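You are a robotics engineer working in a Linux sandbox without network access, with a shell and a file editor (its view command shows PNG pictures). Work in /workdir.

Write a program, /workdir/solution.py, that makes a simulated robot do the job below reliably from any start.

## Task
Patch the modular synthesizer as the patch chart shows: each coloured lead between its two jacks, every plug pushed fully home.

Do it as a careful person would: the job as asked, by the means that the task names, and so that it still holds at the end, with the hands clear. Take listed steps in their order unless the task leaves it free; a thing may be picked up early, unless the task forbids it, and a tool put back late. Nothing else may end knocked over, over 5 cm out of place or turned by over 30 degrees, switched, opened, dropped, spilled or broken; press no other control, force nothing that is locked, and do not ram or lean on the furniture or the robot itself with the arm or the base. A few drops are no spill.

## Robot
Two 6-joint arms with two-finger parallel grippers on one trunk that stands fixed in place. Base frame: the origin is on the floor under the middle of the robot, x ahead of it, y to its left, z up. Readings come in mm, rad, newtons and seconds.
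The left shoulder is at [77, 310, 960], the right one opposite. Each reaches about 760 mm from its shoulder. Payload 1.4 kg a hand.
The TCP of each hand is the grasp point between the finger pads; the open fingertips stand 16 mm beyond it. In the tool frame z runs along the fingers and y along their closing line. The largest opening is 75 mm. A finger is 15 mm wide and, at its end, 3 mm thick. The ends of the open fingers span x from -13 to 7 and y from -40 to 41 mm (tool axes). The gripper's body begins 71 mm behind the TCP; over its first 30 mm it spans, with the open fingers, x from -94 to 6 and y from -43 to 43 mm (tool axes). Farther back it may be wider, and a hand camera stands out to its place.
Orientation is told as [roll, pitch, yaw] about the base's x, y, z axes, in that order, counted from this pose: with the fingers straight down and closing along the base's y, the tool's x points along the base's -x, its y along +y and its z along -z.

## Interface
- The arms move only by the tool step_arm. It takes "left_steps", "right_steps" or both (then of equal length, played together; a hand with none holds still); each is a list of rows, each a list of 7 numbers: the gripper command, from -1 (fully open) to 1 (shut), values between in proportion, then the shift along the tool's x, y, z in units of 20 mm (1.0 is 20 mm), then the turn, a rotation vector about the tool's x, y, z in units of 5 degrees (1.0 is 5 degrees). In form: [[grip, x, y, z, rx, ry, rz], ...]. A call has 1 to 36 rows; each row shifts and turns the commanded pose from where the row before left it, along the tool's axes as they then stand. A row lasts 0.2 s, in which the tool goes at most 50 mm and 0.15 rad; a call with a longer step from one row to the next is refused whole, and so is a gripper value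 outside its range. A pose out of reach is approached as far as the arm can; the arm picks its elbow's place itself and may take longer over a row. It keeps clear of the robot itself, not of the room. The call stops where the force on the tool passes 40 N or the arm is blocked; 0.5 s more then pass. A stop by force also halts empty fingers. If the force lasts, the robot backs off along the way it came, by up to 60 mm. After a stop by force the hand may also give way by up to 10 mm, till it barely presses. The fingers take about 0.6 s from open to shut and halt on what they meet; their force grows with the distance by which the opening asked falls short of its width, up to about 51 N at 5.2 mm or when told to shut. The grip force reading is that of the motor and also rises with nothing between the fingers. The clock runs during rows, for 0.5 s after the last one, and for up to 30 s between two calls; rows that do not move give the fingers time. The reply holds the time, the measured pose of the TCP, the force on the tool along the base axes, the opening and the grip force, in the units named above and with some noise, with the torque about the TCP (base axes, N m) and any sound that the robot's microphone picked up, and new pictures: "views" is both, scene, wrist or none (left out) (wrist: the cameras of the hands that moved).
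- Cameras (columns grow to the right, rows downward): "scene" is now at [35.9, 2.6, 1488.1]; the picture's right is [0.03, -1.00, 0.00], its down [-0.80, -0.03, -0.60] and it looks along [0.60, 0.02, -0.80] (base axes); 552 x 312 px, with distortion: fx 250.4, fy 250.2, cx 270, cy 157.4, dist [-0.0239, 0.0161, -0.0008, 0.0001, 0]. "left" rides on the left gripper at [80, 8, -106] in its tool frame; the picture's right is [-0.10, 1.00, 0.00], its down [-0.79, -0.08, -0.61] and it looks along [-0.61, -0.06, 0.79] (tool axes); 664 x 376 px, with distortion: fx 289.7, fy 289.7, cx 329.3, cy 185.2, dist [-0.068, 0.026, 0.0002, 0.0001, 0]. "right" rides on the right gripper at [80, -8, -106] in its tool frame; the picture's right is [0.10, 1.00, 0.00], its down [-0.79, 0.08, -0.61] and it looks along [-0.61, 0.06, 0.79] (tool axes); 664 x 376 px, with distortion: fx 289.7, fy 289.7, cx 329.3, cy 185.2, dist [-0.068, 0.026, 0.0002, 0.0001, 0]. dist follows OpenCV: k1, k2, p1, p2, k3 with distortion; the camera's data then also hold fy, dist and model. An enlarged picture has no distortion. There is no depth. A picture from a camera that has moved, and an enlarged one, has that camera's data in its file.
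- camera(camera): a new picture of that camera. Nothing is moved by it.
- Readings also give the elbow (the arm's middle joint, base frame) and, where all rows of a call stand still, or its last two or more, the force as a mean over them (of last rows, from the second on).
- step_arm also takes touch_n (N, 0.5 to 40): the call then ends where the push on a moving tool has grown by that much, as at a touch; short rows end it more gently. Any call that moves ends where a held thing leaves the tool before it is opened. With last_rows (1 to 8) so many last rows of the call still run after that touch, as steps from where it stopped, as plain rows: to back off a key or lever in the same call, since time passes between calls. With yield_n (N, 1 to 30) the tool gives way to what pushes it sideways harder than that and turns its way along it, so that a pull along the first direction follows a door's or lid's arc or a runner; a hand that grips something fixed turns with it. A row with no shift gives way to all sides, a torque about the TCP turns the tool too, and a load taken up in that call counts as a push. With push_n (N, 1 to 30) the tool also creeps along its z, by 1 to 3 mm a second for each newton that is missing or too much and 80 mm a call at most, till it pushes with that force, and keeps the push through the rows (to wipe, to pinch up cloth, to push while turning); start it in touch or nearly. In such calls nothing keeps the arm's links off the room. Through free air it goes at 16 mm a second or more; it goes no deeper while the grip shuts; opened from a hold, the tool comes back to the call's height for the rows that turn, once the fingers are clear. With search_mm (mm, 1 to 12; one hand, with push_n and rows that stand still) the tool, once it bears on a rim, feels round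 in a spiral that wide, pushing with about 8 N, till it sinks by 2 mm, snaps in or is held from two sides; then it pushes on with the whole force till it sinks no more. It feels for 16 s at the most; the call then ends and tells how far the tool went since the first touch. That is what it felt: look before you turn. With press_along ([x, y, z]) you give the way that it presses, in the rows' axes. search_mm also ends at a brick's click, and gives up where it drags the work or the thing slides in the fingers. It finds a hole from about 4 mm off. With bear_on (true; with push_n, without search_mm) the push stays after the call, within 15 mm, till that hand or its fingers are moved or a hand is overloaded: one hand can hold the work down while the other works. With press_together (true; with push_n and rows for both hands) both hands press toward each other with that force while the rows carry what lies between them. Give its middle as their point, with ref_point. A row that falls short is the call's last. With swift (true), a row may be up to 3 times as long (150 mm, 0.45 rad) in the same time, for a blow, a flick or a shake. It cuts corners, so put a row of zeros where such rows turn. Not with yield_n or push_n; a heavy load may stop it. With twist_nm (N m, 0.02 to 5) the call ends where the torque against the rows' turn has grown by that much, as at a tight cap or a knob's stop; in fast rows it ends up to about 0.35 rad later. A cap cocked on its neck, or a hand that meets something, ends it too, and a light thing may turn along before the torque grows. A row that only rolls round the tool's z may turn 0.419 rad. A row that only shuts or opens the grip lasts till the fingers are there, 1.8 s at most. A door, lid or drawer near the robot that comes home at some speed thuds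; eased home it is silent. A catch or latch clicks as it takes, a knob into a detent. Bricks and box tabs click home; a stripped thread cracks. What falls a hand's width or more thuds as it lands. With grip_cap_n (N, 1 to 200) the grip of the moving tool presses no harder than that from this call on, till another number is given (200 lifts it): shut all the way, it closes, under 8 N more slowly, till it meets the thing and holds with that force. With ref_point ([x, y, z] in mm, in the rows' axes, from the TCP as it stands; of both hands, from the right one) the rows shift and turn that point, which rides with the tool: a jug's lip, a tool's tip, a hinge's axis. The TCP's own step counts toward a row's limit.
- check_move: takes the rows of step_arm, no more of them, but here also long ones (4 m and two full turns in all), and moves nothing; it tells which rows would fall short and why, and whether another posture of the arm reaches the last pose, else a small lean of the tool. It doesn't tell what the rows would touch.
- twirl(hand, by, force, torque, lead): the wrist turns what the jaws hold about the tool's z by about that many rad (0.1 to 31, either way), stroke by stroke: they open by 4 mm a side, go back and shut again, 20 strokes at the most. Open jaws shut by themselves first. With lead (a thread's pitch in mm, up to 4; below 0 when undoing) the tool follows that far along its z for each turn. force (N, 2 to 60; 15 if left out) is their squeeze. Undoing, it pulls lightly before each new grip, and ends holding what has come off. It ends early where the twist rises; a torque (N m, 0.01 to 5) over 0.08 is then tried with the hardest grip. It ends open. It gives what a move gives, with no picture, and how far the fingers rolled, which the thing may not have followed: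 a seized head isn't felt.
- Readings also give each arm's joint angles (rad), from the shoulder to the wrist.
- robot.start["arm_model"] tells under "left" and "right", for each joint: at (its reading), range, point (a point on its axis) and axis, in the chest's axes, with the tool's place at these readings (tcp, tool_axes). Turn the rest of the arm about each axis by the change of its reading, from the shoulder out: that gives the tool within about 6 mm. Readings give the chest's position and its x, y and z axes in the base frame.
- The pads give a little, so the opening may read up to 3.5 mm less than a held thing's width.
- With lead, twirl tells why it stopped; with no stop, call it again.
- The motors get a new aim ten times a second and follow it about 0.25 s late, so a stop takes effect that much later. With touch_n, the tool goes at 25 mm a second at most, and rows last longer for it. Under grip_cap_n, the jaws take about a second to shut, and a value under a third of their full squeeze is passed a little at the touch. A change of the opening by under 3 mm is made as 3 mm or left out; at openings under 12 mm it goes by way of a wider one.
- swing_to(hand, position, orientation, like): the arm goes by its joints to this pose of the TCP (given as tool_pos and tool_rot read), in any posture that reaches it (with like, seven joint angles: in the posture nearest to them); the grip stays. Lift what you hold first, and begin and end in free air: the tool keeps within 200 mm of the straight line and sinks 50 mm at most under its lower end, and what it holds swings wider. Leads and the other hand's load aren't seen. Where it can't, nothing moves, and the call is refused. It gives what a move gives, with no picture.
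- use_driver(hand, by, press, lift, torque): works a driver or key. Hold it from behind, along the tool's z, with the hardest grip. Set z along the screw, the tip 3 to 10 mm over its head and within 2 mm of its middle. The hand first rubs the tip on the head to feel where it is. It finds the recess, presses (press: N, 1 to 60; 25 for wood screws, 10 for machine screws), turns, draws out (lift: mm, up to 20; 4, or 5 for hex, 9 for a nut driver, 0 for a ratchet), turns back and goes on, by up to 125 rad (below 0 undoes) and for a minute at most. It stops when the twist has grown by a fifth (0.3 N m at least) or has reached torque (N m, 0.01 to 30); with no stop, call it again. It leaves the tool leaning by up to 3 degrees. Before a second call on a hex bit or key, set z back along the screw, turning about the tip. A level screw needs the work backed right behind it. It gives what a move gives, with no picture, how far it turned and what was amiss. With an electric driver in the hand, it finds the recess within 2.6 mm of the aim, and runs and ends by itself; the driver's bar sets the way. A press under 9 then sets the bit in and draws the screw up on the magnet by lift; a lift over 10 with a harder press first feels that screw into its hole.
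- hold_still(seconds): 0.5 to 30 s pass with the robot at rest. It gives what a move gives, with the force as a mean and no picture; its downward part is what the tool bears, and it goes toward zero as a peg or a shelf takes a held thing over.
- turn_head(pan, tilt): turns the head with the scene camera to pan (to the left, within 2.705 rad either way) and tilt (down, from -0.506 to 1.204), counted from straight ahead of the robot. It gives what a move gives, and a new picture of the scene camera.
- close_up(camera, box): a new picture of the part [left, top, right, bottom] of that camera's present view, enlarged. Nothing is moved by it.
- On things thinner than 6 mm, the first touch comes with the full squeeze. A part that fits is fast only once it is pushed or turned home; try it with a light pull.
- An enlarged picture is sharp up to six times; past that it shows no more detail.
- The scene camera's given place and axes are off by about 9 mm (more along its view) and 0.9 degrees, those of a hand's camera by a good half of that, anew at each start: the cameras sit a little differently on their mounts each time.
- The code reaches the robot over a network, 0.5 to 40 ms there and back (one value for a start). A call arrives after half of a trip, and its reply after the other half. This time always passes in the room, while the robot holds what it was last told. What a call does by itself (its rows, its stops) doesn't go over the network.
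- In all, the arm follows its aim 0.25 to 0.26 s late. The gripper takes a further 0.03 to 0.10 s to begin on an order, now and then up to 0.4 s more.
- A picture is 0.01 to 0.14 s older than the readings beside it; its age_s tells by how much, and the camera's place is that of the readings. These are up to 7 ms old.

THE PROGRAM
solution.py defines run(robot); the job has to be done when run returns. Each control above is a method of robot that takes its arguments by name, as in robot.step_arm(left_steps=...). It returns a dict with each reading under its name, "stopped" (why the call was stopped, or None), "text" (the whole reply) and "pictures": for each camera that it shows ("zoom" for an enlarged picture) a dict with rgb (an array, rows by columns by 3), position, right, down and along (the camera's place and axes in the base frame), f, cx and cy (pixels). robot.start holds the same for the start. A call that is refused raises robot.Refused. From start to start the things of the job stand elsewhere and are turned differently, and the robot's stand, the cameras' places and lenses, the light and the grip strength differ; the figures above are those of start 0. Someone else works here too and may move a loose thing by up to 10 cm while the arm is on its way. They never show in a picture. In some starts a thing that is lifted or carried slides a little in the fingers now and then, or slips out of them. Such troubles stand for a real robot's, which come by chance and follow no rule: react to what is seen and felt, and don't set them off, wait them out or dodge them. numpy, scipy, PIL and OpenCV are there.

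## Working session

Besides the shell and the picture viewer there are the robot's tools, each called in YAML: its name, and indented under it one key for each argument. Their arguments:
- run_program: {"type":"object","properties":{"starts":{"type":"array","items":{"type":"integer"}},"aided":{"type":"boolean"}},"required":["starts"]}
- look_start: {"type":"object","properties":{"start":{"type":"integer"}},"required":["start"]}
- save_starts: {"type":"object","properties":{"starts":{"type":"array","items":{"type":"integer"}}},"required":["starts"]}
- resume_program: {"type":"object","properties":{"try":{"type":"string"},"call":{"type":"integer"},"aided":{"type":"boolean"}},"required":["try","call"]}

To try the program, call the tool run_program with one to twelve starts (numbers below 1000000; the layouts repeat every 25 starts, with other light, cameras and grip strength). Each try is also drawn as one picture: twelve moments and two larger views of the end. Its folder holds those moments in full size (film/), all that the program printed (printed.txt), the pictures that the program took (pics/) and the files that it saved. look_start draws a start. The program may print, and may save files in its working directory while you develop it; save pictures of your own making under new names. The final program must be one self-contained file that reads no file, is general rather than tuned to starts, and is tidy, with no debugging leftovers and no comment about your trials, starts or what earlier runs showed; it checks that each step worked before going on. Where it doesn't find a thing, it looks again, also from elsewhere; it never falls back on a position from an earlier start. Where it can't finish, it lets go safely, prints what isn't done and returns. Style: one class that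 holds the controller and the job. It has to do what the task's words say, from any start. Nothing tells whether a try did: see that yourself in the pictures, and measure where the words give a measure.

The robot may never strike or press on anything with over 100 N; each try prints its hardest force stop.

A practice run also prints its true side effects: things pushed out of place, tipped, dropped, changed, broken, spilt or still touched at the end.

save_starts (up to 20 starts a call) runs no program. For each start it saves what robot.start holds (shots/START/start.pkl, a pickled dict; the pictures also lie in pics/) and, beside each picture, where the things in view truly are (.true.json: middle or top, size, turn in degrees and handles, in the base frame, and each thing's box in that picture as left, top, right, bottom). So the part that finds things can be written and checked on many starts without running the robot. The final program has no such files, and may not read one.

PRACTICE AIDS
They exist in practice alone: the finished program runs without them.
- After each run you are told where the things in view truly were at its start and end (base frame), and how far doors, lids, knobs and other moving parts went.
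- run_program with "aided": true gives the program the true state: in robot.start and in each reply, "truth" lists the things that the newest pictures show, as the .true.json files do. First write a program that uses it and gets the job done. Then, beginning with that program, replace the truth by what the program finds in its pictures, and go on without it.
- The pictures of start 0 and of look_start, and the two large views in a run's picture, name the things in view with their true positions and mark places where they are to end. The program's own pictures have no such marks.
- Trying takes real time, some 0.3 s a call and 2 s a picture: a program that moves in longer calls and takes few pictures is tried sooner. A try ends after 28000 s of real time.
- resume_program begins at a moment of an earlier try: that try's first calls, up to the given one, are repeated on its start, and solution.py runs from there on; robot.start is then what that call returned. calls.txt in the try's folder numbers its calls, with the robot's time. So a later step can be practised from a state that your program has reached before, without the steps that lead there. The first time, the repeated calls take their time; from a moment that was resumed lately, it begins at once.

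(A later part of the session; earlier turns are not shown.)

```bash
cd /workdir && ls runs | tail -12; cat /tmp/t.py /tmp/p.py /tmp/i.py; d=$(ls -d runs/022*start10*); sed -n 1,140p $d/printed.txt | cut -c1-220
```

```text
020_start21
020_start6
021_start21
021_start3
021_start6
021_start8
022_start0
022_start10
022_start21
022_start6
023_start6
024_start6
import sys,re,glob
for d in sorted(glob.glob('/workdir/runs/'+sys.argv[1]+'*')):
    print('==',d);out=[]
    for l in open(d+'/printed.txt'):
        l=l.rstrip()
        m=re.match(r'\[(\d+) t(\d+)\] +(.*)',l)
        if m:
            n,t,x=m.groups()
            if re.match('LAY_LEAD|TAKE_PLUG|SEAT',x): out.append(f'\n{n} t{t} {x[:75]}')
            elif x.startswith('START_PLUG'): out.append(' START '+x.split()[-1])
            elif x.startswith('held None'): out.append(' heldNone')
            elif x.startswith('held'): out.append(' h')
            elif x.startswith('ease'): out.append('.')
            elif x.startswith('stroke'): out.append(' S%s/%s'%(x.split()[1][:2],x.split()[2]))
            elif 'None' in x and not x.startswith('->'): out.append(' '+x[:22]+'!')
            elif x.startswith('->') and 'None' not in x: out.append(' '+x[:8])
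            elif x.startswith('PUT'): out.append(' PUT')
            elif x.startswith('SURVEY False'): out.append(' SURVEYFAIL')
        elif l.startswith('    >'): out.append(' <'+re.sub(r'stopped in row|the commanded.*|the arm was|\(hand on.*|\(the read.*','',l[6:])[:60]+'>')
        elif not l.startswith('    '): out.append('\n'+l[:200])
    print(''.join(out))
import sys,re,glob,numpy as np
JY=(4.5-np.arange(10))*33
rows=[]
for a in sys.argv[1:]:
  for d in sorted(glob.glob('/workdir/runs/'+a+'*')):
    last=None;pressed=False;tr=None
    for l in open(d+'/printed.txt'):
        m=re.match(r'\[(\d+) t(\d+)\] +(.*)',l)
        if not m: continue
        n,t,x=m.groups()
        if x.startswith('START_PLUG'): j=int(x.split()[-1]);hand=x.split()[2];last=None;first=True
        elif x.startswith('held foot'): first=True
        elif x.startswith('press'): pressed=True
        elif x.startswith('synth by') and 'pin' in x:
            v=np.array(re.search(r'pin \[(.*?)\]',x).group(1).split(),float)-[0,JY[j],30]
            if pressed and first: rows.append((d[-11:],n,hand,j,last,v));first=False
            pressed=False;last=v
np.set_printoptions(precision=1,suppress=True)
for r in sorted(rows,key=lambda r:r[4][2]): print(*r,'HIT' if r[5][0]>3.5 else 'slid' if r[5][0]<-4 else 'miss')
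import sys,re,glob
for d in sorted(glob.glob('/workdir/runs/'+sys.argv[1]+'*')):
    print('==',d);L=open(d+'/printed.txt').read().split('\n');on=False;last=held=None
    def out(res):
        if last: print(res,held,'|',last)
    for l in L:
        m=re.match(r'\[(\d+) t(\d+)\] +(.*)',l)
        if not m: continue
        n,t,x=m.groups();x=re.sub(r' +',' ',x).replace('[ ','[')
        if x.startswith('START_PLUG'): on=True;last=None;print(' ',x)
        elif on and x.startswith('held'): out('miss ');held=x[10:];last=None
        elif on and x.startswith('synth by'):
            last=n+' '+re.sub(r'\] \[.*?\] hd','] hd',x[x.find('pin'):x.find(' err')]) if 'pin' in x else None
        elif on and x.startswith('->'): out(x[3:8].ljust(5));on=False
[6 t7] fingertips left True
[7 t7] fingertips right True
[9 t8]   synth by left [ 12.9  -3.8 -12.7] [-0.  -1.2 -2.2] 
[10 t8]   synth by right [21.2 23.5  7. ] [ 2.3 -4.8  0.5] 
[12 t11]   synth by left [ 4.3 -0.4 -2.3] [0.2 0.1 0.4] 
[13 t11]   synth by right [-0.2  1.  -1. ] [ 0.3 -0.1  0. ] 
[15 t14]   synth by left [0.4 0.3 3.3] [ 0.  -0.5  0.5] 
[16 t14]   synth by right [-0.4 -2.4 -2.2] [-0.3  0.1 -0. ] 
[18 t17]   synth by left [-0.6  1.5 -0.5] [-0.   0.6  0.1] 
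[19 t17]   synth by right [-1.1  0.4  0.4] [-0.   0.6 -0. ] 
[19 t17] ARMS True {'red': [0, 5], 'yellow': [1, 2], 'green': [4, 7], 'blue': [6, 8]} [437.58  26.76 765.74] [array([-0.51, -0.83,  0.88,  0.82, -0.63,  1.6 ]), array([-0.93, -0.8 ,  1.15,  4.02, -1.26, -0.08])]
[22 t20] SURVEY True synth [-0.1 -0. ] -0.0 true (array([450.,  30.]), np.float64(0.0))
     red [263.5  67.5   2. ] hd0 pitch-0.0 TRUE [260.  67.   2.] hd0 tilt90 err [3.5 0.5 0. ]
     red [262.7  23.6   2. ] hd0 pitch-0.0 TRUE [260.  23.   2.] hd0 tilt90 err [2.7 0.6 0. ]
     yellow [262.1 158.2   2. ] hd0 pitch-0.0 TRUE [260. 157.   2.] hd0 tilt90 err [2.1 1.2 0. ]
     green [ 264.2 -113.     2. ] hd0 pitch-0.0 TRUE [ 260. -113.    2.] hd0 tilt90 err [ 4.2 -0.   0. ]
     green [ 261.4 -156.9    2. ] hd0 pitch-0.0 TRUE [ 260. -157.    2.] hd0 tilt90 err [1.4 0.1 0. ]
     blue [264.8 -22.3   2. ] hd0 pitch-0.0 TRUE [260. -23.   2.] hd0 tilt90 err [4.8 0.7 0. ]
     blue [264.  -66.2   2. ] hd0 pitch-0.0 TRUE [260. -67.   2.] hd0 tilt90 err [4.  0.8 0. ]
[22 t20] LAY_LEAD green right [211.0, -156.0, -2.0, 30.0, 33.0] 42 67.0 False
[22 t20]   spot (-105.0, np.float64(-170.0))
[24 t26]   cable [ 645.4  -128.36  763.74]
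[25 t27]    ease r tip[ 209.6 -153.2   10.2] lag[-0.1 -2.4  3. ] w42.2 miss[1.5 0.4 1.7]
[26 t28]    ease r tip[ 214.4 -151.    -0.9] lag[ 1.4 -1.   6.2] w42.2 miss[-3.2 -1.7 -5.1]
[27 t31]    jaws 0 r tip[ 214.8 -150.6   -2.1] lag[ 1.8 -0.6  5. ] w2.4
[30 t41]    jaws 22 r tip[-104.2 -171.     4.1] lag[ 0.8 -0.9  2.1] w22.4
[30 t41]  -> None
[33 t44] SURVEY True synth [-0.13  0.05] -0.0 true (array([451.,  30.]), np.float64(0.0))
     yellow [259.4 113.2   2. ] hd0 pitch-0.0 TRUE [259. 113.   2.] hd0 tilt90 err [0.4 0.2 0. ]
     green [ -52.7 -170.1    2. ] hd0 pitch-0.0 TRUE [ -56. -171.    3.] hd0 tilt94 err [ 3.3  0.9 -1. ]
     green [ -52.2 -216.3   -7. ] hd0 pitch-0.0 TRUE [ -54. -216.   -7.] hd1 tilt90 err [ 1.8 -0.3 -0. ]
[33 t44] TAKE_PLUG green right [-40.0, -170.0, 18.0, -0.0, 180.0]
[35 t48]   plug [ -53.4 -169.6    1.3] hd0 pitch-4.1 TRUE [ -56. -171.    3.] hd0 tilt94 err [ 2.6  1.4 -1.7] guess off [-0.7  0.6  0.2]
[36 t49]    ease r tip[ -59.1 -168.    14.8] lag[0.7 0.1 1.1] w22.4 miss[ 0.3 -1.6  0.2]
[37 t50]    ease r tip[ -56.9 -169.9    1.2] lag[1.7 1.8 3.3] w22.4 miss[-1.8  0.3 -2.2]
[38 t51]    jaws 0 r tip[ -56.7 -170.1    1.2] lag[1.8 1.6 3.2] w11.0
[38 t51]  -> True
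[39 t53]    carry True
[39 t53] START_PLUG green right 7
[40 t53]   held foot [13.4  0.6  2.2] rot [-0.3 -0.2  0.7]
[41 t53]   synth by right [ 0.1 -0.1  0.1] [ 0. -0. -0.] pin [-17.6 -80.8  32.9] [-43.1 -81.2  32.7] hd1 pitch-0.5 TRUE [-45. -82.  33.] hd0 tilt91 err [ 1.9  0.8 -0.3]
[42 t56]    ease r tip[-30.  -84.8  25.6] lag[-1.5 -1.2 -1.8] w11.0 miss[-0.9  1.4  1.9]
[43 t56]   synth by right [ 1.2 -1.4  0.3] [ 0.1 -0.1 -0.1] pin [ -3.6 -82.7  27.9] [-29.1 -83.   27.7] hd1 pitch-0.3 TRUE [-31. -83.  28.] hd0 tilt91 err [ 1.9  0.  -0.3]
[44 t56]    ease r tip[-30.4 -85.2  26.2] lag[-0.6 -0.7 -5.3] w11.0 miss[0.4 0.5 1.5]
[45 t56]   synth by right [ 1.4 -1.4  0.7] [ 0.1 -0.1 -0.2] pin [ -4.1 -83.1  27.9] [-29.6 -83.4  27.8] hd1 pitch-0.2 TRUE [-31. -84.  28.] hd0 tilt91 err [ 1.4  0.6 -0.2]
[46 t57]    ease r tip[-30.  -85.8  29.1] lag[-1.1 -2.5 -6.1] w11.0 miss[ 0.1  1.2 -0.8]
[47 t57]   synth by right [ 1.3 -1.5  0.7] [ 0.1 -0.1 -0.2] pin [ -3.6 -83.6  30.7] [-29.1 -83.9  30.7] hd1 pitch0.0 TRUE [-31. -84.  31.] hd0 tilt90 err [ 1.9  0.1 -0.3]
[48 t58]    ease r tip[-30.1 -84.8  29.1] lag[ 0.1 -2.9 -3.1] w11.0 miss[ 0.2  0.1 -0.7]
[49 t58]   synth by right [ 0.9 -0.6  0.6] [ 0.1 -0.1 -0.1] pin [ -3.4 -83.5  30.8] [-28.9 -83.8  30.8] hd1 pitch0.0 TRUE [-30. -84.  31.] hd0 tilt90 err [ 1.1  0.2 -0.2]
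[50 t62]    press 11
[51 t62]   synth by right [ 0.6 -0.4  1. ] [ 0.2 -0.2 -0.1] pin [ -1.2 -83.4  29.1] [-26.7 -83.6  29.2] hd1 pitch0.4 TRUE [-28. -84.  29.] hd0 tilt90 err [1.3 0.4 0.2]
[52 t63]    ease r tip[-28.9 -82.4  34.7] lag[ 0.4 -1.  -2.2] w11.0 miss[-7.1 -2.  -6.8]
[53 t63]   held foot [13.4  0.6  2.2] rot [-0.3 -0.2  0.7]
[54 t63]   synth by right [0.5 1.  1.6] [ 0.2 -0.3  0.1] pin [ -2.  -82.7  35.9] [-27.5 -82.8  35.7] hd0 pitch-0.6 TRUE [-29. -83.  36.] hd0 tilt91 err [ 1.5  0.2 -0.3]
[55 t65]    ease r tip[-34.8 -84.2  26.8] lag[ 2.8 -1.1  2.1] w11.0 miss[0.8 2.1 2.3]
[56 t65]   synth by right [ 0.1 -0.2 -0.1] [ 0.1  0.1 -0. ] pin [ -7.4 -83.5  29.1] [-32.9 -83.6  29.2] hd0 pitch0.1 TRUE [-34. -84.  29.] hd0 tilt90 err [1.1 0.4 0.2]
[57 t66]    ease r tip[-31.5 -84.2  28.1] lag[-1.2 -1.4  0.4] w11.0 miss[ 0.6  0.9 -0.4]
[58 t66]   synth by right [ 1.4 -1.8  0.2] [ 0.1 -0.  -0.2] pin [ -5.1 -81.8  29.9] [-30.6 -81.9  30.1] hd0 pitch0.5 TRUE [-32. -82.  30.] hd0 tilt90 err [1.4 0.1 0.1]
[59 t69]    press 11
[60 t69]   synth by right [1.7 0.  0.6] [0.2 0.1 1.3] pin [  8.1 -81.9  29.8] [-17.4 -81.1  29.3] hd-2 pitch-1.1 TRUE [-17.4 -81.   29. ] hd-1 tilt92 err [ 0.  -0.2  0.3]
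[61 t70]  -> 5.893056787205316
[62 t71]    jaws 24 r tip[-14.9 -83.1  27.2] lag[ 0.7 -0.9 -0.2] w24.0
[63 t72] SEAT right 7 5.893056787205316
[65 t75]   synth by right [ 3.9 -1.   2. ] [ 0.2 -0.2  1.1] 
[66 t76]    ease r tip[-12.6 -85.1  44.4] lag[0.6 1.  3. ] w24.0 miss[-0.7  1.1  0.3] | l tip[ 29.1 -21.7  77.4] lag[1.1 1.2 3.9] w0.0 miss[-2.  -0.8  0.6]
[67 t77]    ease r tip[-13.3 -84.9  28.4] lag[0.8 0.2 0.8] w24.0 miss[-0.1  0.9  2.3] | l tip[ 30.1 -25.3  73.3] lag[ 4.6 -1.1 10.2] w0.0 miss[-3.   2.7 -6.2]
[68 t78]    jaws 0 r tip[-13.  -85.6  27.7] lag[ 1.1 -0.5  0.2] w11.2
[69 t82]    stroke 23.0 5.9 True r tip[ -7.8 -85.8  27.8] lag[ 1.3 -0.3  0.1] w11.0[-1.1, 1.9, 3.3] | l tip[ 29.7 -27.1  73.9] lag[-0.  -1.3  3.2] w0.0[-6.8, 4.5, 1.6]
    > 70 heard: snap
[70 t86]    stroke 26.0 0.8 True r tip[ -6.3 -85.9  28. ] lag[1.4 0.  0.1] w11.0[-5.8, -2.4, 4.2] | l tip[ 27.3 -28.7  74.4] lag[-2.3 -1.4  3.4] w0.0[3.2, -1.3, 1.1]
[71 t87]    jaws 24 r tip[ -6.4 -85.1  28.5] lag[1.4 0.8 0.7] w24.0
[71 t87]  -> None
[74 t90] SURVEY True synth [ 2.93 -1.61] 1.2 true (array([453.01,  28.27]), np.float64(1.0))
    jack 7 gap 0.8 True  TRUE [-11.4 -82.1  30. ] hd1 tilt91 err [-0.8 -0.4  0. ]
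     green [ -72.1 -230.4   -7. ] hd-55 pitch-0.0 TRUE [ -73. -230.   -5.] hd-56 tilt85 err [ 0.9 -0.4 -2. ]
[74 t90] TAKE_PLUG green right [-65.0, -241.0, 9.0, -54.0, 180.0]
[76 t94]   plug [ -73.7 -232.6   -6.6] hd-56 pitch4.5 TRUE [ -73. -230.   -5.] hd-56 tilt85 err [-0.6 -2.6 -1.6] guess off [-1.7 -2.3 -0.5]
[77 t95]    ease r tip[ -77.9 -228.4    7. ] lag[-0.7 -1.7  3.9] w21.0 miss[1.  0.4 0.8]
[78 t96]    ease r tip[ -76.  -227.8   -8.5] lag[ 0.4 -1.3  3.6] w21.0 miss[-0.9 -0.3  0.4]
[79 t97]    jaws 0 r tip[ -74.  -227.4   -8.2] lag[ 2.2 -0.9  3.9] w11.2
[79 t97]  -> True
[80 t101]    carry True
[80 t101] START_PLUG green right 4
[81 t101]   held foot [17.1  0.6  4.4] rot [ 0.5 -1.4  0.3]
[82 t101]   synth by right [0.5 0.7 0.1] [ 0.1 -0.3 -0.1] pin [-13.4  12.9  37.9] [-38.9  12.9  37.2] hd0 pitch-1.5 TRUE [-41.8  12.5  38. ] hd1 tilt91 err [ 2.9  0.4 -0.8]
[83 t103]    ease r tip[-38.7  17.2  25.3] lag[-1.  -0.7  2.2] w11.0 miss[ 0.8 -0.6  0.9]
[84 t103]   synth by right [ 0.9 -0.2 -0.2] [ 0.1 -0.5 -0.2] pin [-8.2 17.7 29.3] [-33.7  17.7  29.7] hd0 pitch0.9 TRUE [-36.7  17.4  31. ] hd1 tilt89 err [ 3.   0.4 -1.3]
[85 t104]    ease r tip[-32.2  15.3  27.1] lag[ 0.8 -1.2  3.3] w11.0 miss[-1.8  0.5 -1. ]
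[86 t104]   synth by right [ 1.9 -1.1  0.1] [ 0.  -0.5 -0.3] pin [-2.7 16.7 30.8] [-28.2  16.8  31.2] hd-0 pitch0.9 TRUE [-30.7  16.3  32. ] hd0 tilt89 err [ 2.5  0.5 -0.8]
[87 t107]    press 11
[88 t107]   synth by right [0.2 1.2 0.1] [ 0.3 -0.1 -0. ] pin [11.1 17.  29.4] [-14.4  17.3  28.9] hd-1 pitch-1.2 TRUE [-16.7  17.   30. ] hd0 tilt90 err [ 2.3  0.3 -1.1]
[89 t108]  -> 2.9498778364493994
[90 t109]    jaws 24 r tip[-19.4  16.5  24.6] lag[ 0.4 -1.4 -0.4] w24.2
[91 t110] SEAT right 4 2.9498778364493994
[93 t114]   synth by right [1.3 0.2 1.8] [ 0.2 -0.2 -0.2] 
[94 t115]    ease r tip[-15.8  16.3  44.6] lag[ 0.6 -0.   5. ] w24.2 miss[1.1 0.5 0.1] | l tip[28.1 76.8 78.6] lag[1.8 2.1 3. ] w0.0 miss[-1.1 -0.4 -0.5]
[95 t116]    ease r tip[-16.6  14.2  28.8] lag[-2.1 -3.4  2.1] w24.2 miss[1.9 2.4 1.9] | l tip[28.7 75.5 73.5] lag[3.3 0.7 9.5] w0.0 miss[-1.6  0.9 -6.4]
[96 t116]    jaws 0 r tip[-16.4  16.5  29. ] lag[-1.9 -1.2  2.4] w11.0
    > 97 heard: snap
[97 t120]    stroke 26.0 2.9 True r tip[-11.1  17.4  29.5] lag[4.3 0.9 0.3] w11.0[3.3, 4.8, -0.4] | l tip[28.9 75.5 74.2] lag[0.1 0.1 3.6] w0.0[2.4, 0.1, 0.8]
[98 t121]    jaws 24 r tip[-12.9  15.5  26.9] lag[ 2.5 -1.  -2.2] w24.0
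[98 t121]  -> None
[101 t125] SURVEY True synth [ 2.94 -1.63] 1.2 true (array([453.01,  28.27]), np.float64(1.0))
    jack 4 gap -1.4 True  TRUE [-11.7  16.9  30. ] hd1 tilt91 err [ 1.7 -0.4  0. ]
    jack 7 gap -1.3 True  TRUE [-11.4 -82.1  30. ] hd0 tilt91 err [ 1.3 -0.4  0. ]
[101 t125] LAY_LEAD yellow left [211.0, 154.0, -2.0, -30.0, 33.0] 42 67.0 False
[101 t125]   spot (-105.0, np.float64(170.0))
[103 t130]   cable [646.38 184.38 763.74]
[104 t131]    ease l tip[212.1 152.7  13.9] lag[0.5 2.2 5.4] w41.6 miss[-0.8  1.5 -1.9]
[105 t132]    ease l tip[212.5 154.1  -3.6] lag[ 1.4 -0.6  7.8] w41.6 miss[-1.4 -0.  -2.5]
[106 t135]    jaws 0 l tip[215.6 153.   -3. ] lag[ 4.4 -1.6  8.3] w1.9
[109 t145]    jaws 22 l tip[-103.9  170.8    4.1] lag[1.  0.8 2. ] w21.9
[109 t145]  -> None
[112 t148] SURVEY True synth [ 2.92 -1.62] 1.2 true (array([453.01,  28.27]), np.float64(1.0))
    jack 4 gap -1.1 True  TRUE [-11.7  15.9  30. ] hd1 tilt91 err [1.3 0.6 0. ]
    jack 7 gap -1.2 True  TRUE [-11.4 -82.1  30. ] hd0 tilt91 err [ 1.2 -0.4  0. ]
     yellow [-55.4 170.8   2. ] hd-1 pitch-0.0 TRUE [-57.  170.8   3. ] hd0 tilt94 err [ 1.6  0.  -1. ]
     yellow [-50.2 219.7  -7. ] hd-1 pitch-0.0 TRUE [-50.2 218.6  -7. ] hd0 tilt90 err [ 0.  1. -0.]
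[112 t148] TAKE_PLUG yellow left [-42.0, 171.0, 18.0, -0.0, 180.0]
[114 t151]   plug [-58.  170.3   3.3] hd-2 pitch-0.2 TRUE [-57.  170.8   3. ] hd0 tilt94 err [-1.  -0.5  0.3] guess off [-2.6 -0.7  1.4]
[115 t153]    ease l tip[-61.8 172.2  17. ] lag[1.8 1.8 2.2] w21.9 miss[-1.7 -1.8  0.3]
[116 t154]    ease l tip[-65.2 170.6   2. ] lag[0.3 2.1 2.8] w21.9 miss[ 1.6 -0.2 -0.7]
[117 t154]    jaws 0 l tip[-64.4 169.6   2. ] lag[1.  1.1 2.8] w11.0
[117 t154]  -> True
[118 t157]    carry True
[118 t157] START_PLUG yellow left 2
[119 t157]   held foot [15.6  0.2  3.5] rot [ 0.2 -2.7  0.8]
[120 t157]   synth by left [-1.1 -0.5  0.3] [ 0.1 -1.  -0.1] pin [-13.   85.5  34.1] [-38.5  85.2  33.3] hd1 pitch-1.8 TRUE [-37.5  84.4  31. ] hd1 tilt94 err [-1.   0.8  2.3]
[121 t159]    ease l tip[-39.6  82.7  26.4] lag[-0.6  1.6 -0.9] w11.0 miss[ 1.4 -0.6  1.3]
[122 t159]   synth by left [-0.4  1.4 -0.3] [ 0.1 -0.4  0.2] pin [-9.  81.6 29.3] [-34.5  81.6  29.5] hd0 pitch0.6 TRUE [-33.6  81.3  28. ] hd1 tilt91 err [-0.9  0.2  1.5]
[123 t160]    ease l tip[-33.8  82.2  27.4] lag[-0.2  0.2 -0.7] w11.0 miss[-0.4  1.4 -0.2]
[124 t160]   synth by left [-0.3  1.4 -0.3] [ 0.1 -0.3  0.1] pin [-3.4 81.1 30.2] [-28.9  81.   30.4] hd0 pitch0.5 TRUE [-28.6  80.2  29. ] hd1 tilt91 err [-0.3  0.8  1.4]
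[125 t161]    ease l tip[-33.2  83.3  27.9] lag[ 1.1 -0.6  0.2] w11.0 miss[-0.6  0.3 -0.7]
[126 t161]   synth by left [-0.5  1.3  0.2] [ 0.1 -0.3  0.2] pin [-2.5 82.2 30.2] [-28.   82.1  30.4] hd0 pitch0.5 TRUE [-27.6  82.2  29. ] hd1 tilt91 err [-0.4 -0.1  1.4]
[127 t164]    press 11
[128 t164]   synth by left [2.  1.  0.5] [-0.   0.2 -1.9] pin [ 6.2 83.2 30.6] [-19.3  82.   29.8] hd3 pitch-1.9 TRUE [-19.4  81.9  29. ] hd1 tilt93 err [0.2 0.1 0.8]
[129 t168]    press 12.5
[130 t168]   synth by left [2.7 1.1 0.6] [-0.1  0.2 -2.4] pin [ 6.2 83.3 30.6] [-19.2  81.8  29.7] hd3 pitch-2.0 TRUE [-19.4  80.9  29. ] hd2 tilt93 err [0.2 0.9 0.7]
[131 t172]    press 14
[132 t172]   synth by left [4.7 2.1 0.7] [-0.1  0.2 -3.1] pin [ 5.5 83.3 30.8] [-19.9  81.4  29.8] hd4 pitch-2.2 TRUE [-19.9  80.9  29. ] hd2 tilt93 err [-0.1  0.5  0.8]
```

```bash
cd /workdir && ls old; grep -l "bear_on" -r old runs --include=*.py --include=*.txt | head; grep -l "search_mm" -r old runs --include=*.py --include=*.txt | head; ls runs/022_start10 | head -30; python3 /tmp/t.py 022 | cut -c1-260
```

```text
ba.py
base.py
core_v1.py
dev_v1.py
e1.py
e10.py
e11.py
e12.py
e2.py
e3.py
e4.py
e5.py
e6.py
e7.py
e8.py
e9.py
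part1_021.py
part2_018.py
part2_021.py
t1.py
t2.py
t3.py
t4.py
vis.py
old/e9.py
runs/012_start0/solution.py
calls.txt
film
film.png
log.pkl
pics
printed.txt
solution.py
== /workdir/runs/022_start0

22 t20 LAY_LEAD yellow left [213.0, 156.0, -2.0, -30.0, 39.0] 42 67.0 False..
33 t42 TAKE_PLUG yellow left [-48.0, 173.0, 18.0, -0.0, 180.0].. -> True START 2 h... -> 7.486
52 t62 SEAT left 2 7.48609020046991.. S23/7.5 <59 heard: snap> S26/2.1
63 t81 TAKE_PLUG yellow left [-72.0, 242.0, 9.0, 60.0, 180.0].. -> True START 1 h.... h.... h... h
109 t123 TAKE_PLUG yellow left [-157.0, 203.0, 9.0, 78.0, 180.0]... -> True START 1 h.. -> 5.799
127 t144 SEAT left 1 5.799467732531156.. S26/5.8 <134 heard: snap> S29/3.3
138 t166 LAY_LEAD green right [212.0, -114.0, -2.0, 30.0, 42.0] 42 67.0 False..
149 t188 TAKE_PLUG green right [-47.0, -160.0, 18.0, -0.0, 180.0].. -> True START 7 h...... -> 6.057
174 t209 SEAT right 7 6.057363106407083.. <180 heard: snap> S29/6.1
184 t225 TAKE_PLUG green right [-63.0, -282.0, 9.0, -84.0, 180.0].. -> True START 4 h... -> 4.736
203 t245 SEAT right 4 4.736092117518336.. <209 heard: snap> S29/4.7
213 t261 LAY_LEAD blue right [161.0, -37.0, -1.0, 60.0, 48.0] 54 87.0 False..
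224 t285 TAKE_PLUG blue right [-45.0, -171.0, 18.0, -6.0, 180.0].. -> True START 8 h.... h.... h.... h.... -> 6.977
278 t328 SEAT right 8 6.977612932790716 SURVEYFAIL
290 t338 SEAT right 8 7.595565462609159.. <296  8 (left hand):  blocked > S29/7.6 <297  8 (left hand):  blocked > S32/-5.3
303 t357 SEAT right 8 3.9833757531466176.. <309 heard: snap> <309  8 (left hand):  blocked > S29/4.0
315 t374 TAKE_PLUG blue right [-142.0, -239.0, 9.0, -84.0, 180.0].. -> True START 6 h...... h....... h... h... -> 4.456
375 t423 SEAT right 6 4.456680770893147.. <381 heard: snap> S29/4.5
Not done: the red plug is not home in jack 1 from the left
Not done: the red plug is not home in jack 6 from the left
== /workdir/runs/022_start10

22 t20 LAY_LEAD green right [211.0, -156.0, -2.0, 30.0, 33.0] 42 67.0 False..
33 t44 TAKE_PLUG green right [-40.0, -170.0, 18.0, -0.0, 180.0].. -> True START 7 h..... h.. -> 5.893
63 t72 SEAT right 7 5.893056787205316.. S23/5.9 <70 heard: snap> S26/0.8
74 t90 TAKE_PLUG green right [-65.0, -241.0, 9.0, -54.0, 180.0].. -> True START 4 h.. -> 2.949
91 t110 SEAT right 4 2.9498778364493994.. <97 heard: snap> S26/2.9
101 t125 LAY_LEAD yellow left [211.0, 154.0, -2.0, -30.0, 33.0] 42 67.0 False..
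112 t148 TAKE_PLUG yellow left [-42.0, 171.0, 18.0, -0.0, 180.0].. -> True START 2 h... -> 8.505
135 t175 SEAT left 2 8.505133186274257.. S26/8.5 S29/4.0 <143 heard: snap> S32/3.2
149 t200 TAKE_PLUG yellow left [-98.0, 235.0, 9.0, 60.0, 180.0].. -> True START 1 h... h... -> 6.770
181 t238 SEAT left 1 6.770510794909088.. S29/6.8 <188 left hand out of reach, approached as far as the arm can>
194 t257 SEAT left 1 2.741685447836403.. <200 heard: snap> S29/2.7
204 t277 LAY_LEAD blue right [191.0, -30.0, -2.0, 54.0, 45.0] 54 57.0 False..
215 t301 TAKE_PLUG blue right [-38.0, -166.0, 18.0, -12.0, 180.0].. -> True START 8 h... -> 5.745
234 t321 SEAT right 8 5.745775365751943.. <240 heard: snap> S29/5.7
244 t336 LAY_LEAD blue right [-83.0, -220.0, -3.0, -54.0, 24.0] 32 67.0 False..
255 t352 TAKE_PLUG blue right [-31.0, -184.0, 18.0, -30.0, 180.0]... -> True START 6 h... -> 5.367
275 t373 SEAT right 6 5.367839465382964.. <281 heard: snap> S29/5.4
Not done: the red plug is not home in jack 1 from the left
Not done: the red plug is not home in jack 6 from the left
== /workdir/runs/022_start21

22 t20 LAY_LEAD green right [214.0, -157.0, -2.0, 30.0, 36.0] 42 67.0 False..
33 t42 TAKE_PLUG green right [-48.0, -171.0, 18.0, -0.0, 180.0].. -> True START 7 h.. -> 5.759
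50 t60 SEAT right 7 5.759328005105825.. <56 heard: snap> S23/5.8
60 t76 TAKE_PLUG green right [-65.0, -246.0, 9.0, -60.0, 180.0].. -> True START 4 h.. -> 4.628
77 t96 SEAT right 4 4.628592099954641.. <83 heard: snap> S23/4.6
87 t111 LAY_LEAD yellow left [209.0, 156.0, -2.0, -30.0, 42.0] 42 67.0 False..
98 t134 TAKE_PLUG yellow right [-41.0, 170.0, 18.0, -0.0, 180.0].. -> True START 2 h.. -> 5.518
115 t154 SEAT right 2 5.518115954589268.. <121 heard: snap> S23/5.5
125 t169 TAKE_PLUG yellow right [-60.0, 244.0, 9.0, 54.0, 180.0].. -> True START 1 h.. -> 7.413
144 t193 SEAT left 1 8.272225678717746.. S23/8.3 S26/3.6 <152 heard: snap> S29/3.0
156 t216 LAY_LEAD blue right [219.0, -60.0, -2.0, 54.0, 45.0] 54 57.0 False..
167 t239 TAKE_PLUG blue right [-39.0, -170.0, 18.0, -0.0, 180.0].. -> True START 8 h.... h... h
202 t270 TAKE_PLUG blue right [-118.0, -227.0, 9.0, -18.0, 180.0].. -> True START 8 h...... h.. -> 6.745
234 t299 SEAT right 8 6.745505393062777.. <240 heard: snap> S29/6.7
246 t317 LAY_LEAD blue right [-70.0, -102.0, -3.0, -54.0, 24.0] 32 67.0 False..
257 t335 LAY_LEAD blue right [-40.0, -131.0, -2.0, 12.0, 30.0] 32 67.0 False.. SURVEYFAIL
279 t362 LAY_LEAD blue right [-116.0, -64.0, -3.0, -6.0, 24.0] 32 107.0 False <282 right hand out of reach, approached as far as the arm ca>. <283 right hand out of reach, approached as far as the arm ca>.
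289 t374 LAY_LEAD blue right [-76.0, -62.0, -3.0, -0.0, 24.0] 32 67.0 False..
300 t389 TAKE_PLUG blue right [-47.0, -39.0, 18.0, 12.0, 180.0].. -> True START 6 h....... heldNone SURVEYFAIL
348 t428 TAKE_PLUG blue right [-64.0, -20.0, 18.0, 42.0, 180.0] plug None! -> False
354 t437 TAKE_PLUG blue right [-64.0, -20.0, 18.0, 42.0, 180.0] plug None! -> False
360 t445 LAY_LEAD blue right [-105.0, -70.0, -3.0, 30.0, 24.0] 32 67.0 False cable None!
366 t452 LAY_LEAD blue right [-110.0, -76.0, -3.0, 18.0, 24.0] 32 77.0 False..
375 t464 TAKE_PLUG blue right [-49.0, -30.0, 18.0, 24.0, 180.0].. -> True START 6 h...... h.... h....... h... -> 5.594
437 t511 SEAT right 6 5.594385267370525.. S29/5.6 S32/-0.3
448 t532 SEAT right 6 3.1997900245772257.. <454 heard: snap> S29/3.2
458 t549 LAY_LEAD red right [213.0, 47.0, -1.0, 54.0, 48.0] 54 57.0 False..
stopped early
== /workdir/runs/022_start6

22 t20 LAY_LEAD yellow left [210.0, 156.0, -2.0, -30.0, 27.0] 42 67.0 False..
33 t42 TAKE_PLUG yellow left [-32.0, 171.0, 18.0, -0.0, 180.0]... -> True START 2 h.. -> 6.433
51 t60 SEAT left 2 6.433000654328623.. S23/6.4 S26/3.8 S29/1.8
63 t84 SEAT left 2 2.1891279347793784.. <69 heard: snap> S23/2.2
73 t100 LAY_LEAD yellow left [-92.0, 188.0, -3.0, 48.0, 24.0] 32 67.0 False..
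84 t115 TAKE_PLUG yellow left [-29.0, 146.0, 18.0, 12.0, 180.0]... -> True START 1 h..... -> 6.690
108 t136 SEAT left 1 6.690470398217922.. <114 heard: snap> S23/6.7
118 t152 LAY_LEAD green right [213.0, -152.0, -2.0, 30.0, 42.0] 42 67.0 False..
129 t176 TAKE_PLUG green left [-44.0, -167.0, 18.0, -0.0, 180.0].. -> True START 7 h.... -> 5.838
150 t196 SEAT left 7 5.838841974706421.. <156 heard: snap> S23/5.8
160 t211 TAKE_PLUG green left [-59.0, -249.0, 9.0, -60.0, 180.0].. -> True START 4 h... -> 6.038
179 t233 SEAT left 4 6.038578381559837.. <185 heard: snap> S23/6.0
189 t247 LAY_LEAD red left [195.0, 69.0, -2.0, -60.0, 33.0] 54 77.0 False..
198 t262 LAY_LEAD red left [156.0, 72.0, -3.0, -0.0, 18.0] 32 117.0 False cable None!
204 t270 LAY_LEAD red left [215.0, 70.0, -2.0, -54.0, 36.0] 54 57.0 False..
213 t285 LAY_LEAD red left [216.0, 25.0, -2.0, -54.0, 36.0] 54 57.0 False <214  17 (left hand): the force on the tool passed its limit > <216  15 (left hand):  blocked; >
220 t298 LAY_LEAD red left [195.0, 69.0, -2.0, -60.0, 33.0] 54 77.0 False..
229 t312 LAY_LEAD red left [151.0, 66.0, -3.0, -12.0, 18.0] 32 117.0 False cable None!
235 t321 LAY_LEAD blue right [199.0, -62.0, -1.0, 54.0, 48.0] 54 77.0 False..
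246 t345 TAKE_PLUG blue left [-45.0, -168.0, 18.0, -0.0, 180.0].. -> True START 8 h.... -> 5.831
269 t369 SEAT right 8 8.944357091176812.. S23/8.9 S26/4.2 S29/3.2 <278 heard: snap> S32/3.1
282 t396 TAKE_PLUG blue left [-92.0, -238.0, 9.0, -60.0, 180.0].. -> True START 6 h.. -> 6.072
299 t416 SEAT left 6 6.0727748018719705.. <305 heard: snap> S29/6.1
309 t431 LAY_LEAD red left [153.0, 61.0, -3.0, -0.0, 18.0] 32 107.0 False cable None!
315 t440 LAY_LEAD red left [203.0, 56.0, -2.0, -54.0, 33.0] 54 57.0 False cable None!
321 t448 LAY_LEAD red left [205.0, 12.0, -2.0, -54.0, 36.0] 54 57.0 False..
330 t463 LAY_LEAD red left [154.0, 61.0, -3.0, -0.0, 18.0] 32 107.0 False cable None! <334  4 (left hand): the force on the tool passed its limit a> <335  3 (left hand): the force on the tool passed its limit a> <336  3 (left hand): the force on the tool passe
340 t474 LAY_LEAD red left [204.0, 57.0, -2.0, -54.0, 39.0] 54 57.0 False..
351 t496 TAKE_PLUG red left [-27.0, 169.0, 18.0, -0.0, 180.0]... -> True START 0 h.. -> 9.517
373 t521 SEAT left 0 9.517907984668968.. <379  9 (right hand):  blocked > S29/9.5 <380  8 (right hand):  blocked > S32/7.8 <381  8 (right hand):  blocked > S35/8.1
387 t541 SEAT left 0 6.677281142226377.. <393  14 (left hand): the force on the tool passed its limit > S29/6.7
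399 t559 SEAT left 0 2.712495004442019.. <405 heard: snap> <405  9 (right hand):  blocked > S29/2.7
stopped early
```

```bash
cd /workdir && cat old/e9.py; cat runs/012_start0/printed.txt | cut -c1-330 | head -70; cat runs/012_start0/calls.txt | cut -c1-200 | tail -20
```

```text
def job(p):
    h='right';y=JACK_Y[7];X=p.synth[:3,0]
    def side(): p.zoom('left',apply(inv(p.true_pose('left')@p.camera_in_tool('left'))@p.synth,[(-15,y,30)]),20);truth(p,'green')
    def sh(t=''):
        show(p,h,t);print('   rot',np.degrees(turn_of((inv(p.synth)@p.true_pose(h))[:3,:3]@attitude(0,30).T)));extra(p)
    for x in (-37,-35,-33.5):
        T=W(p,0,30,0,x,y+.5,30.3);err=T[:3,3]-p.true_pose(h)[:3,3]
        p.move(h,shifted(p.aim(h),err));sh()
    side()
    for F in (1,2,4,6,9,12,15):
        T=W(p,0,30,0,apply(inv(p.synth)@p.true_pose(h),TIP)[0],y+.5,30)
        press(p,h,T,X*F,rest=2);sh(f'F{F}')
        if F in(4,15): side()
    for F in (0,-2,-4,-6,-9,-12):
        x=apply(inv(p.synth)@p.true_pose(h),TIP)[0]
        if x<-35: break
        press(p,h,W(p,0,30,0,x,y+.5,30),X*F,rest=1);sh(f'F{F}')
    p.move(h,W(p,0,30,0,-50,y,30));p.move(h,W(p,0,30,0,-38,y+2,28));sh();side()
    p.call('step_arm',right_steps=[[1.,0,0,0,0,0,0]]*3,push_n=15,search_mm=5,press_along=[-.866,0,.5]);sh('search');side()
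81  r t 78.7 tip [-37.  -82.9  29.9] lag [-1.  -0.1 -0.3] F [-3.2, -1.5, -0.4] w 11.1 50.7 
   rot [-0.24 -0.31  0.03]
82  r t 79.4 tip [-34.1 -82.6  31.4] lag [-0.2 -0.7  0.7] F [-1.2, -1.5, 0.7] w 11.1 51.2 
   rot [-0.1  -0.49  0.06]
83  r t 80.2 tip [-34.1 -81.9  30.7] lag [-0.8 -0.5  1.1] F [-3.0, -2.4, 0.2] w 11.1 50.8 
   rot [-0.25 -0.31  0.03]
green [[-141.0, -109.0, 3.0], [-145.0, -123.0, 6.0], [-103.0, -212.0, 2.0], [-50.0, -81.0, 33.0]]
  plug [-100. -236.   -1.] hd -82.0 tilt 82
  plug [-26. -81.  33.] hd 0.0 tilt 89
85 F1 r t 81.4 tip [-33.5 -82.2  31.3] lag [-6.6 -1.7 -2.4] F [-0.3, 1.7, 0.1] w 11.1 50.8 
   rot [-0.19 -0.3  -0.11]
86 F2 r t 82.5 tip [-33.3 -82.   31.3] lag [-14.   -3.   -6.3] F [-2.5, -1.3, -0.8] w 11.1 51.4 
   rot [-0.24 -0.3  -0.08]
87 F4 r t 83.7 tip [-29.9 -83.2  32.3] lag [-24.9  -6.8 -13.9] F [-3.2, -0.1, -1.2] w 11.1 51.1 
   rot [-0.31 -0.99 -0.2 ]
green [[-138.0, -108.0, 4.0], [-143.0, -122.0, 6.0], [-103.0, -212.0, 2.0], [-47.0, -82.0, 35.0]]
  plug [-100. -236.   -1.] hd -84.0 tilt 82
  plug [-23. -82.  34.] hd 0.0 tilt 89
89 F6 r t 84.9 tip [-27.9 -82.5  32.8] lag [-39.9  -8.4 -22.5] F [-6.8, -1.5, -1.5] w 11.1 50.3 
   rot [-0.26 -0.81 -0.39]
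90 F9 r t 86.0 tip [-23.7 -81.7  32.5] lag [-57.5 -10.3 -37.9] F [-10.8, -1.2, -0.5] w 11.1 51.5 
   rot [ 0.08 -1.17 -0.48]
91 F12 r t 87.2 tip [-21.6 -81.3  33.1] lag [-78.5 -11.7 -54.2] F [-15.3, -0.7, -0.1] w 11.1 50.9 
   rot [ 0.09 -0.91 -0.04]
92 F15 r t 88.9 tip [ -4.9 -89.2  31.4] lag [0. 0. 0.] F [-0.8, -0.4, -1.4] w 11.2 50.4 stopped in row 3 (right hand): the arm was blocked; the commanded pose is now the measured one
   rot [-0.68 -3.03  0.78]
  > stops so far: 1
  > stopped in row 3 (right hand): the arm was blocked; the commanded pose is now the measured one
green [[-135.0, -87.0, 6.0], [-133.0, -196.0, 2.0], [-133.0, -196.0, 2.0], [-40.0, -79.0, 34.0]]
  plug [-136.79 -219.25   -1.  ] hd 85.0 tilt 82
  plug [-16.3  -81.23  34.  ] hd 2.0 tilt 90
94 F0 r t 89.9 tip [ -5.5 -87.9  31.9] lag [-0.9 -5.6  1.8] F [-3.2, -3.0, 1.5] w 11.2 51.5 
   rot [-1.64 -0.72  0.84]
  > stops so far: 1
95 F-2 r t 90.8 tip [ -6.7 -87.4  32.1] lag [13.3 -2.2  9.2] F [-2.5, -3.6, 0.9] w 11.2 50.7 
   rot [-1.65 -0.62  1.07]
  > stops so far: 1
96 F-4 r t 91.8 tip [ -7.3 -87.6  31.8] lag [28.6  0.8 15.2] F [2.7, -2.9, 0.9] w 11.1 51.4 
   rot [-1.91 -0.33  1.11]
  > stops so far: 1
97 F-6 r t 92.7 tip [ -8.8 -88.7  31.5] lag [42.8  3.3 20.5] F [4.2, -4.9, 2.3] w 11.1 50.9 
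   rot [-2.22 -0.06  1.18]
  > stops so far: 1
98 F-9 r t 93.6 tip [-10.  -89.8  31. ] lag [65.6  7.9 26.6] F [7.0, -4.1, 2.8] w 11.1 51.4 
   rot [-2.58  0.34  1.18]
  > stops so far: 1
99 F-12 r t 94.6 tip [-16.5 -90.3  31.2] lag [83.2 13.5 31.6] F [11.0, -3.0, 5.5] w 11.1 51.0 
   rot [-2.31  1.03  0.41]
  > stops so far: 1
101  r t 96.7 tip [-26.9 -84.   30.7] lag [10.5 -3.2  2.4] F [-3.1, -3.5, 1.0] w 11.1 51.9 
   rot [-0.15 -2.39 -1.92]
  > stops so far: 1
green [[-132.0, -104.0, 2.0], [-138.0, -118.0, 4.0], [-102.0, -209.0, 2.0], [-40.0, -81.0, 33.0]]
  plug [-103. -233.   -1.] hd 89.0 tilt 82
  plug [-17. -82.  34.] hd -2.0 tilt 91
103 search r t 114.9 tip [-22.5 -86.5  33.8] lag [19.1 -5.5  7. ] F [-12.6, -1.6, -0.1] w 10.8 51.2 
   rot [-2.25 13.45  1.5 ]
  > the right tool went since the first touch: [3.9, -1.6, 1.9]
  > stops so far: 1
green [[-134.0, -104.0, 6.0], [-139.0, -118.0, 8.0], [-103.0, -209.0, 2.0], [-41.0, -84.0, 37.0]]
  plug [-103. -233.   -1.] hd 89.0 tilt 82
  plug [-17. -84.  35.] hd 2.0 tilt 86
85 81.4 s step_arm
86 82.5 s step_arm
87 83.7 s step_arm
88 83.7 s close_up
89 84.9 s step_arm
90 86.0 s step_arm
91 87.2 s step_arm
92 88.9 s step_arm
93 88.9 s close_up
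94 89.9 s step_arm
95 90.8 s step_arm
96 91.8 s step_arm
97 92.7 s step_arm
98 93.6 s step_arm
99 94.6 s step_arm
100 95.9 s step_arm
101 96.7 s step_arm
102 96.7 s close_up
103 114.9 s step_arm
104 114.9 s close_up
```

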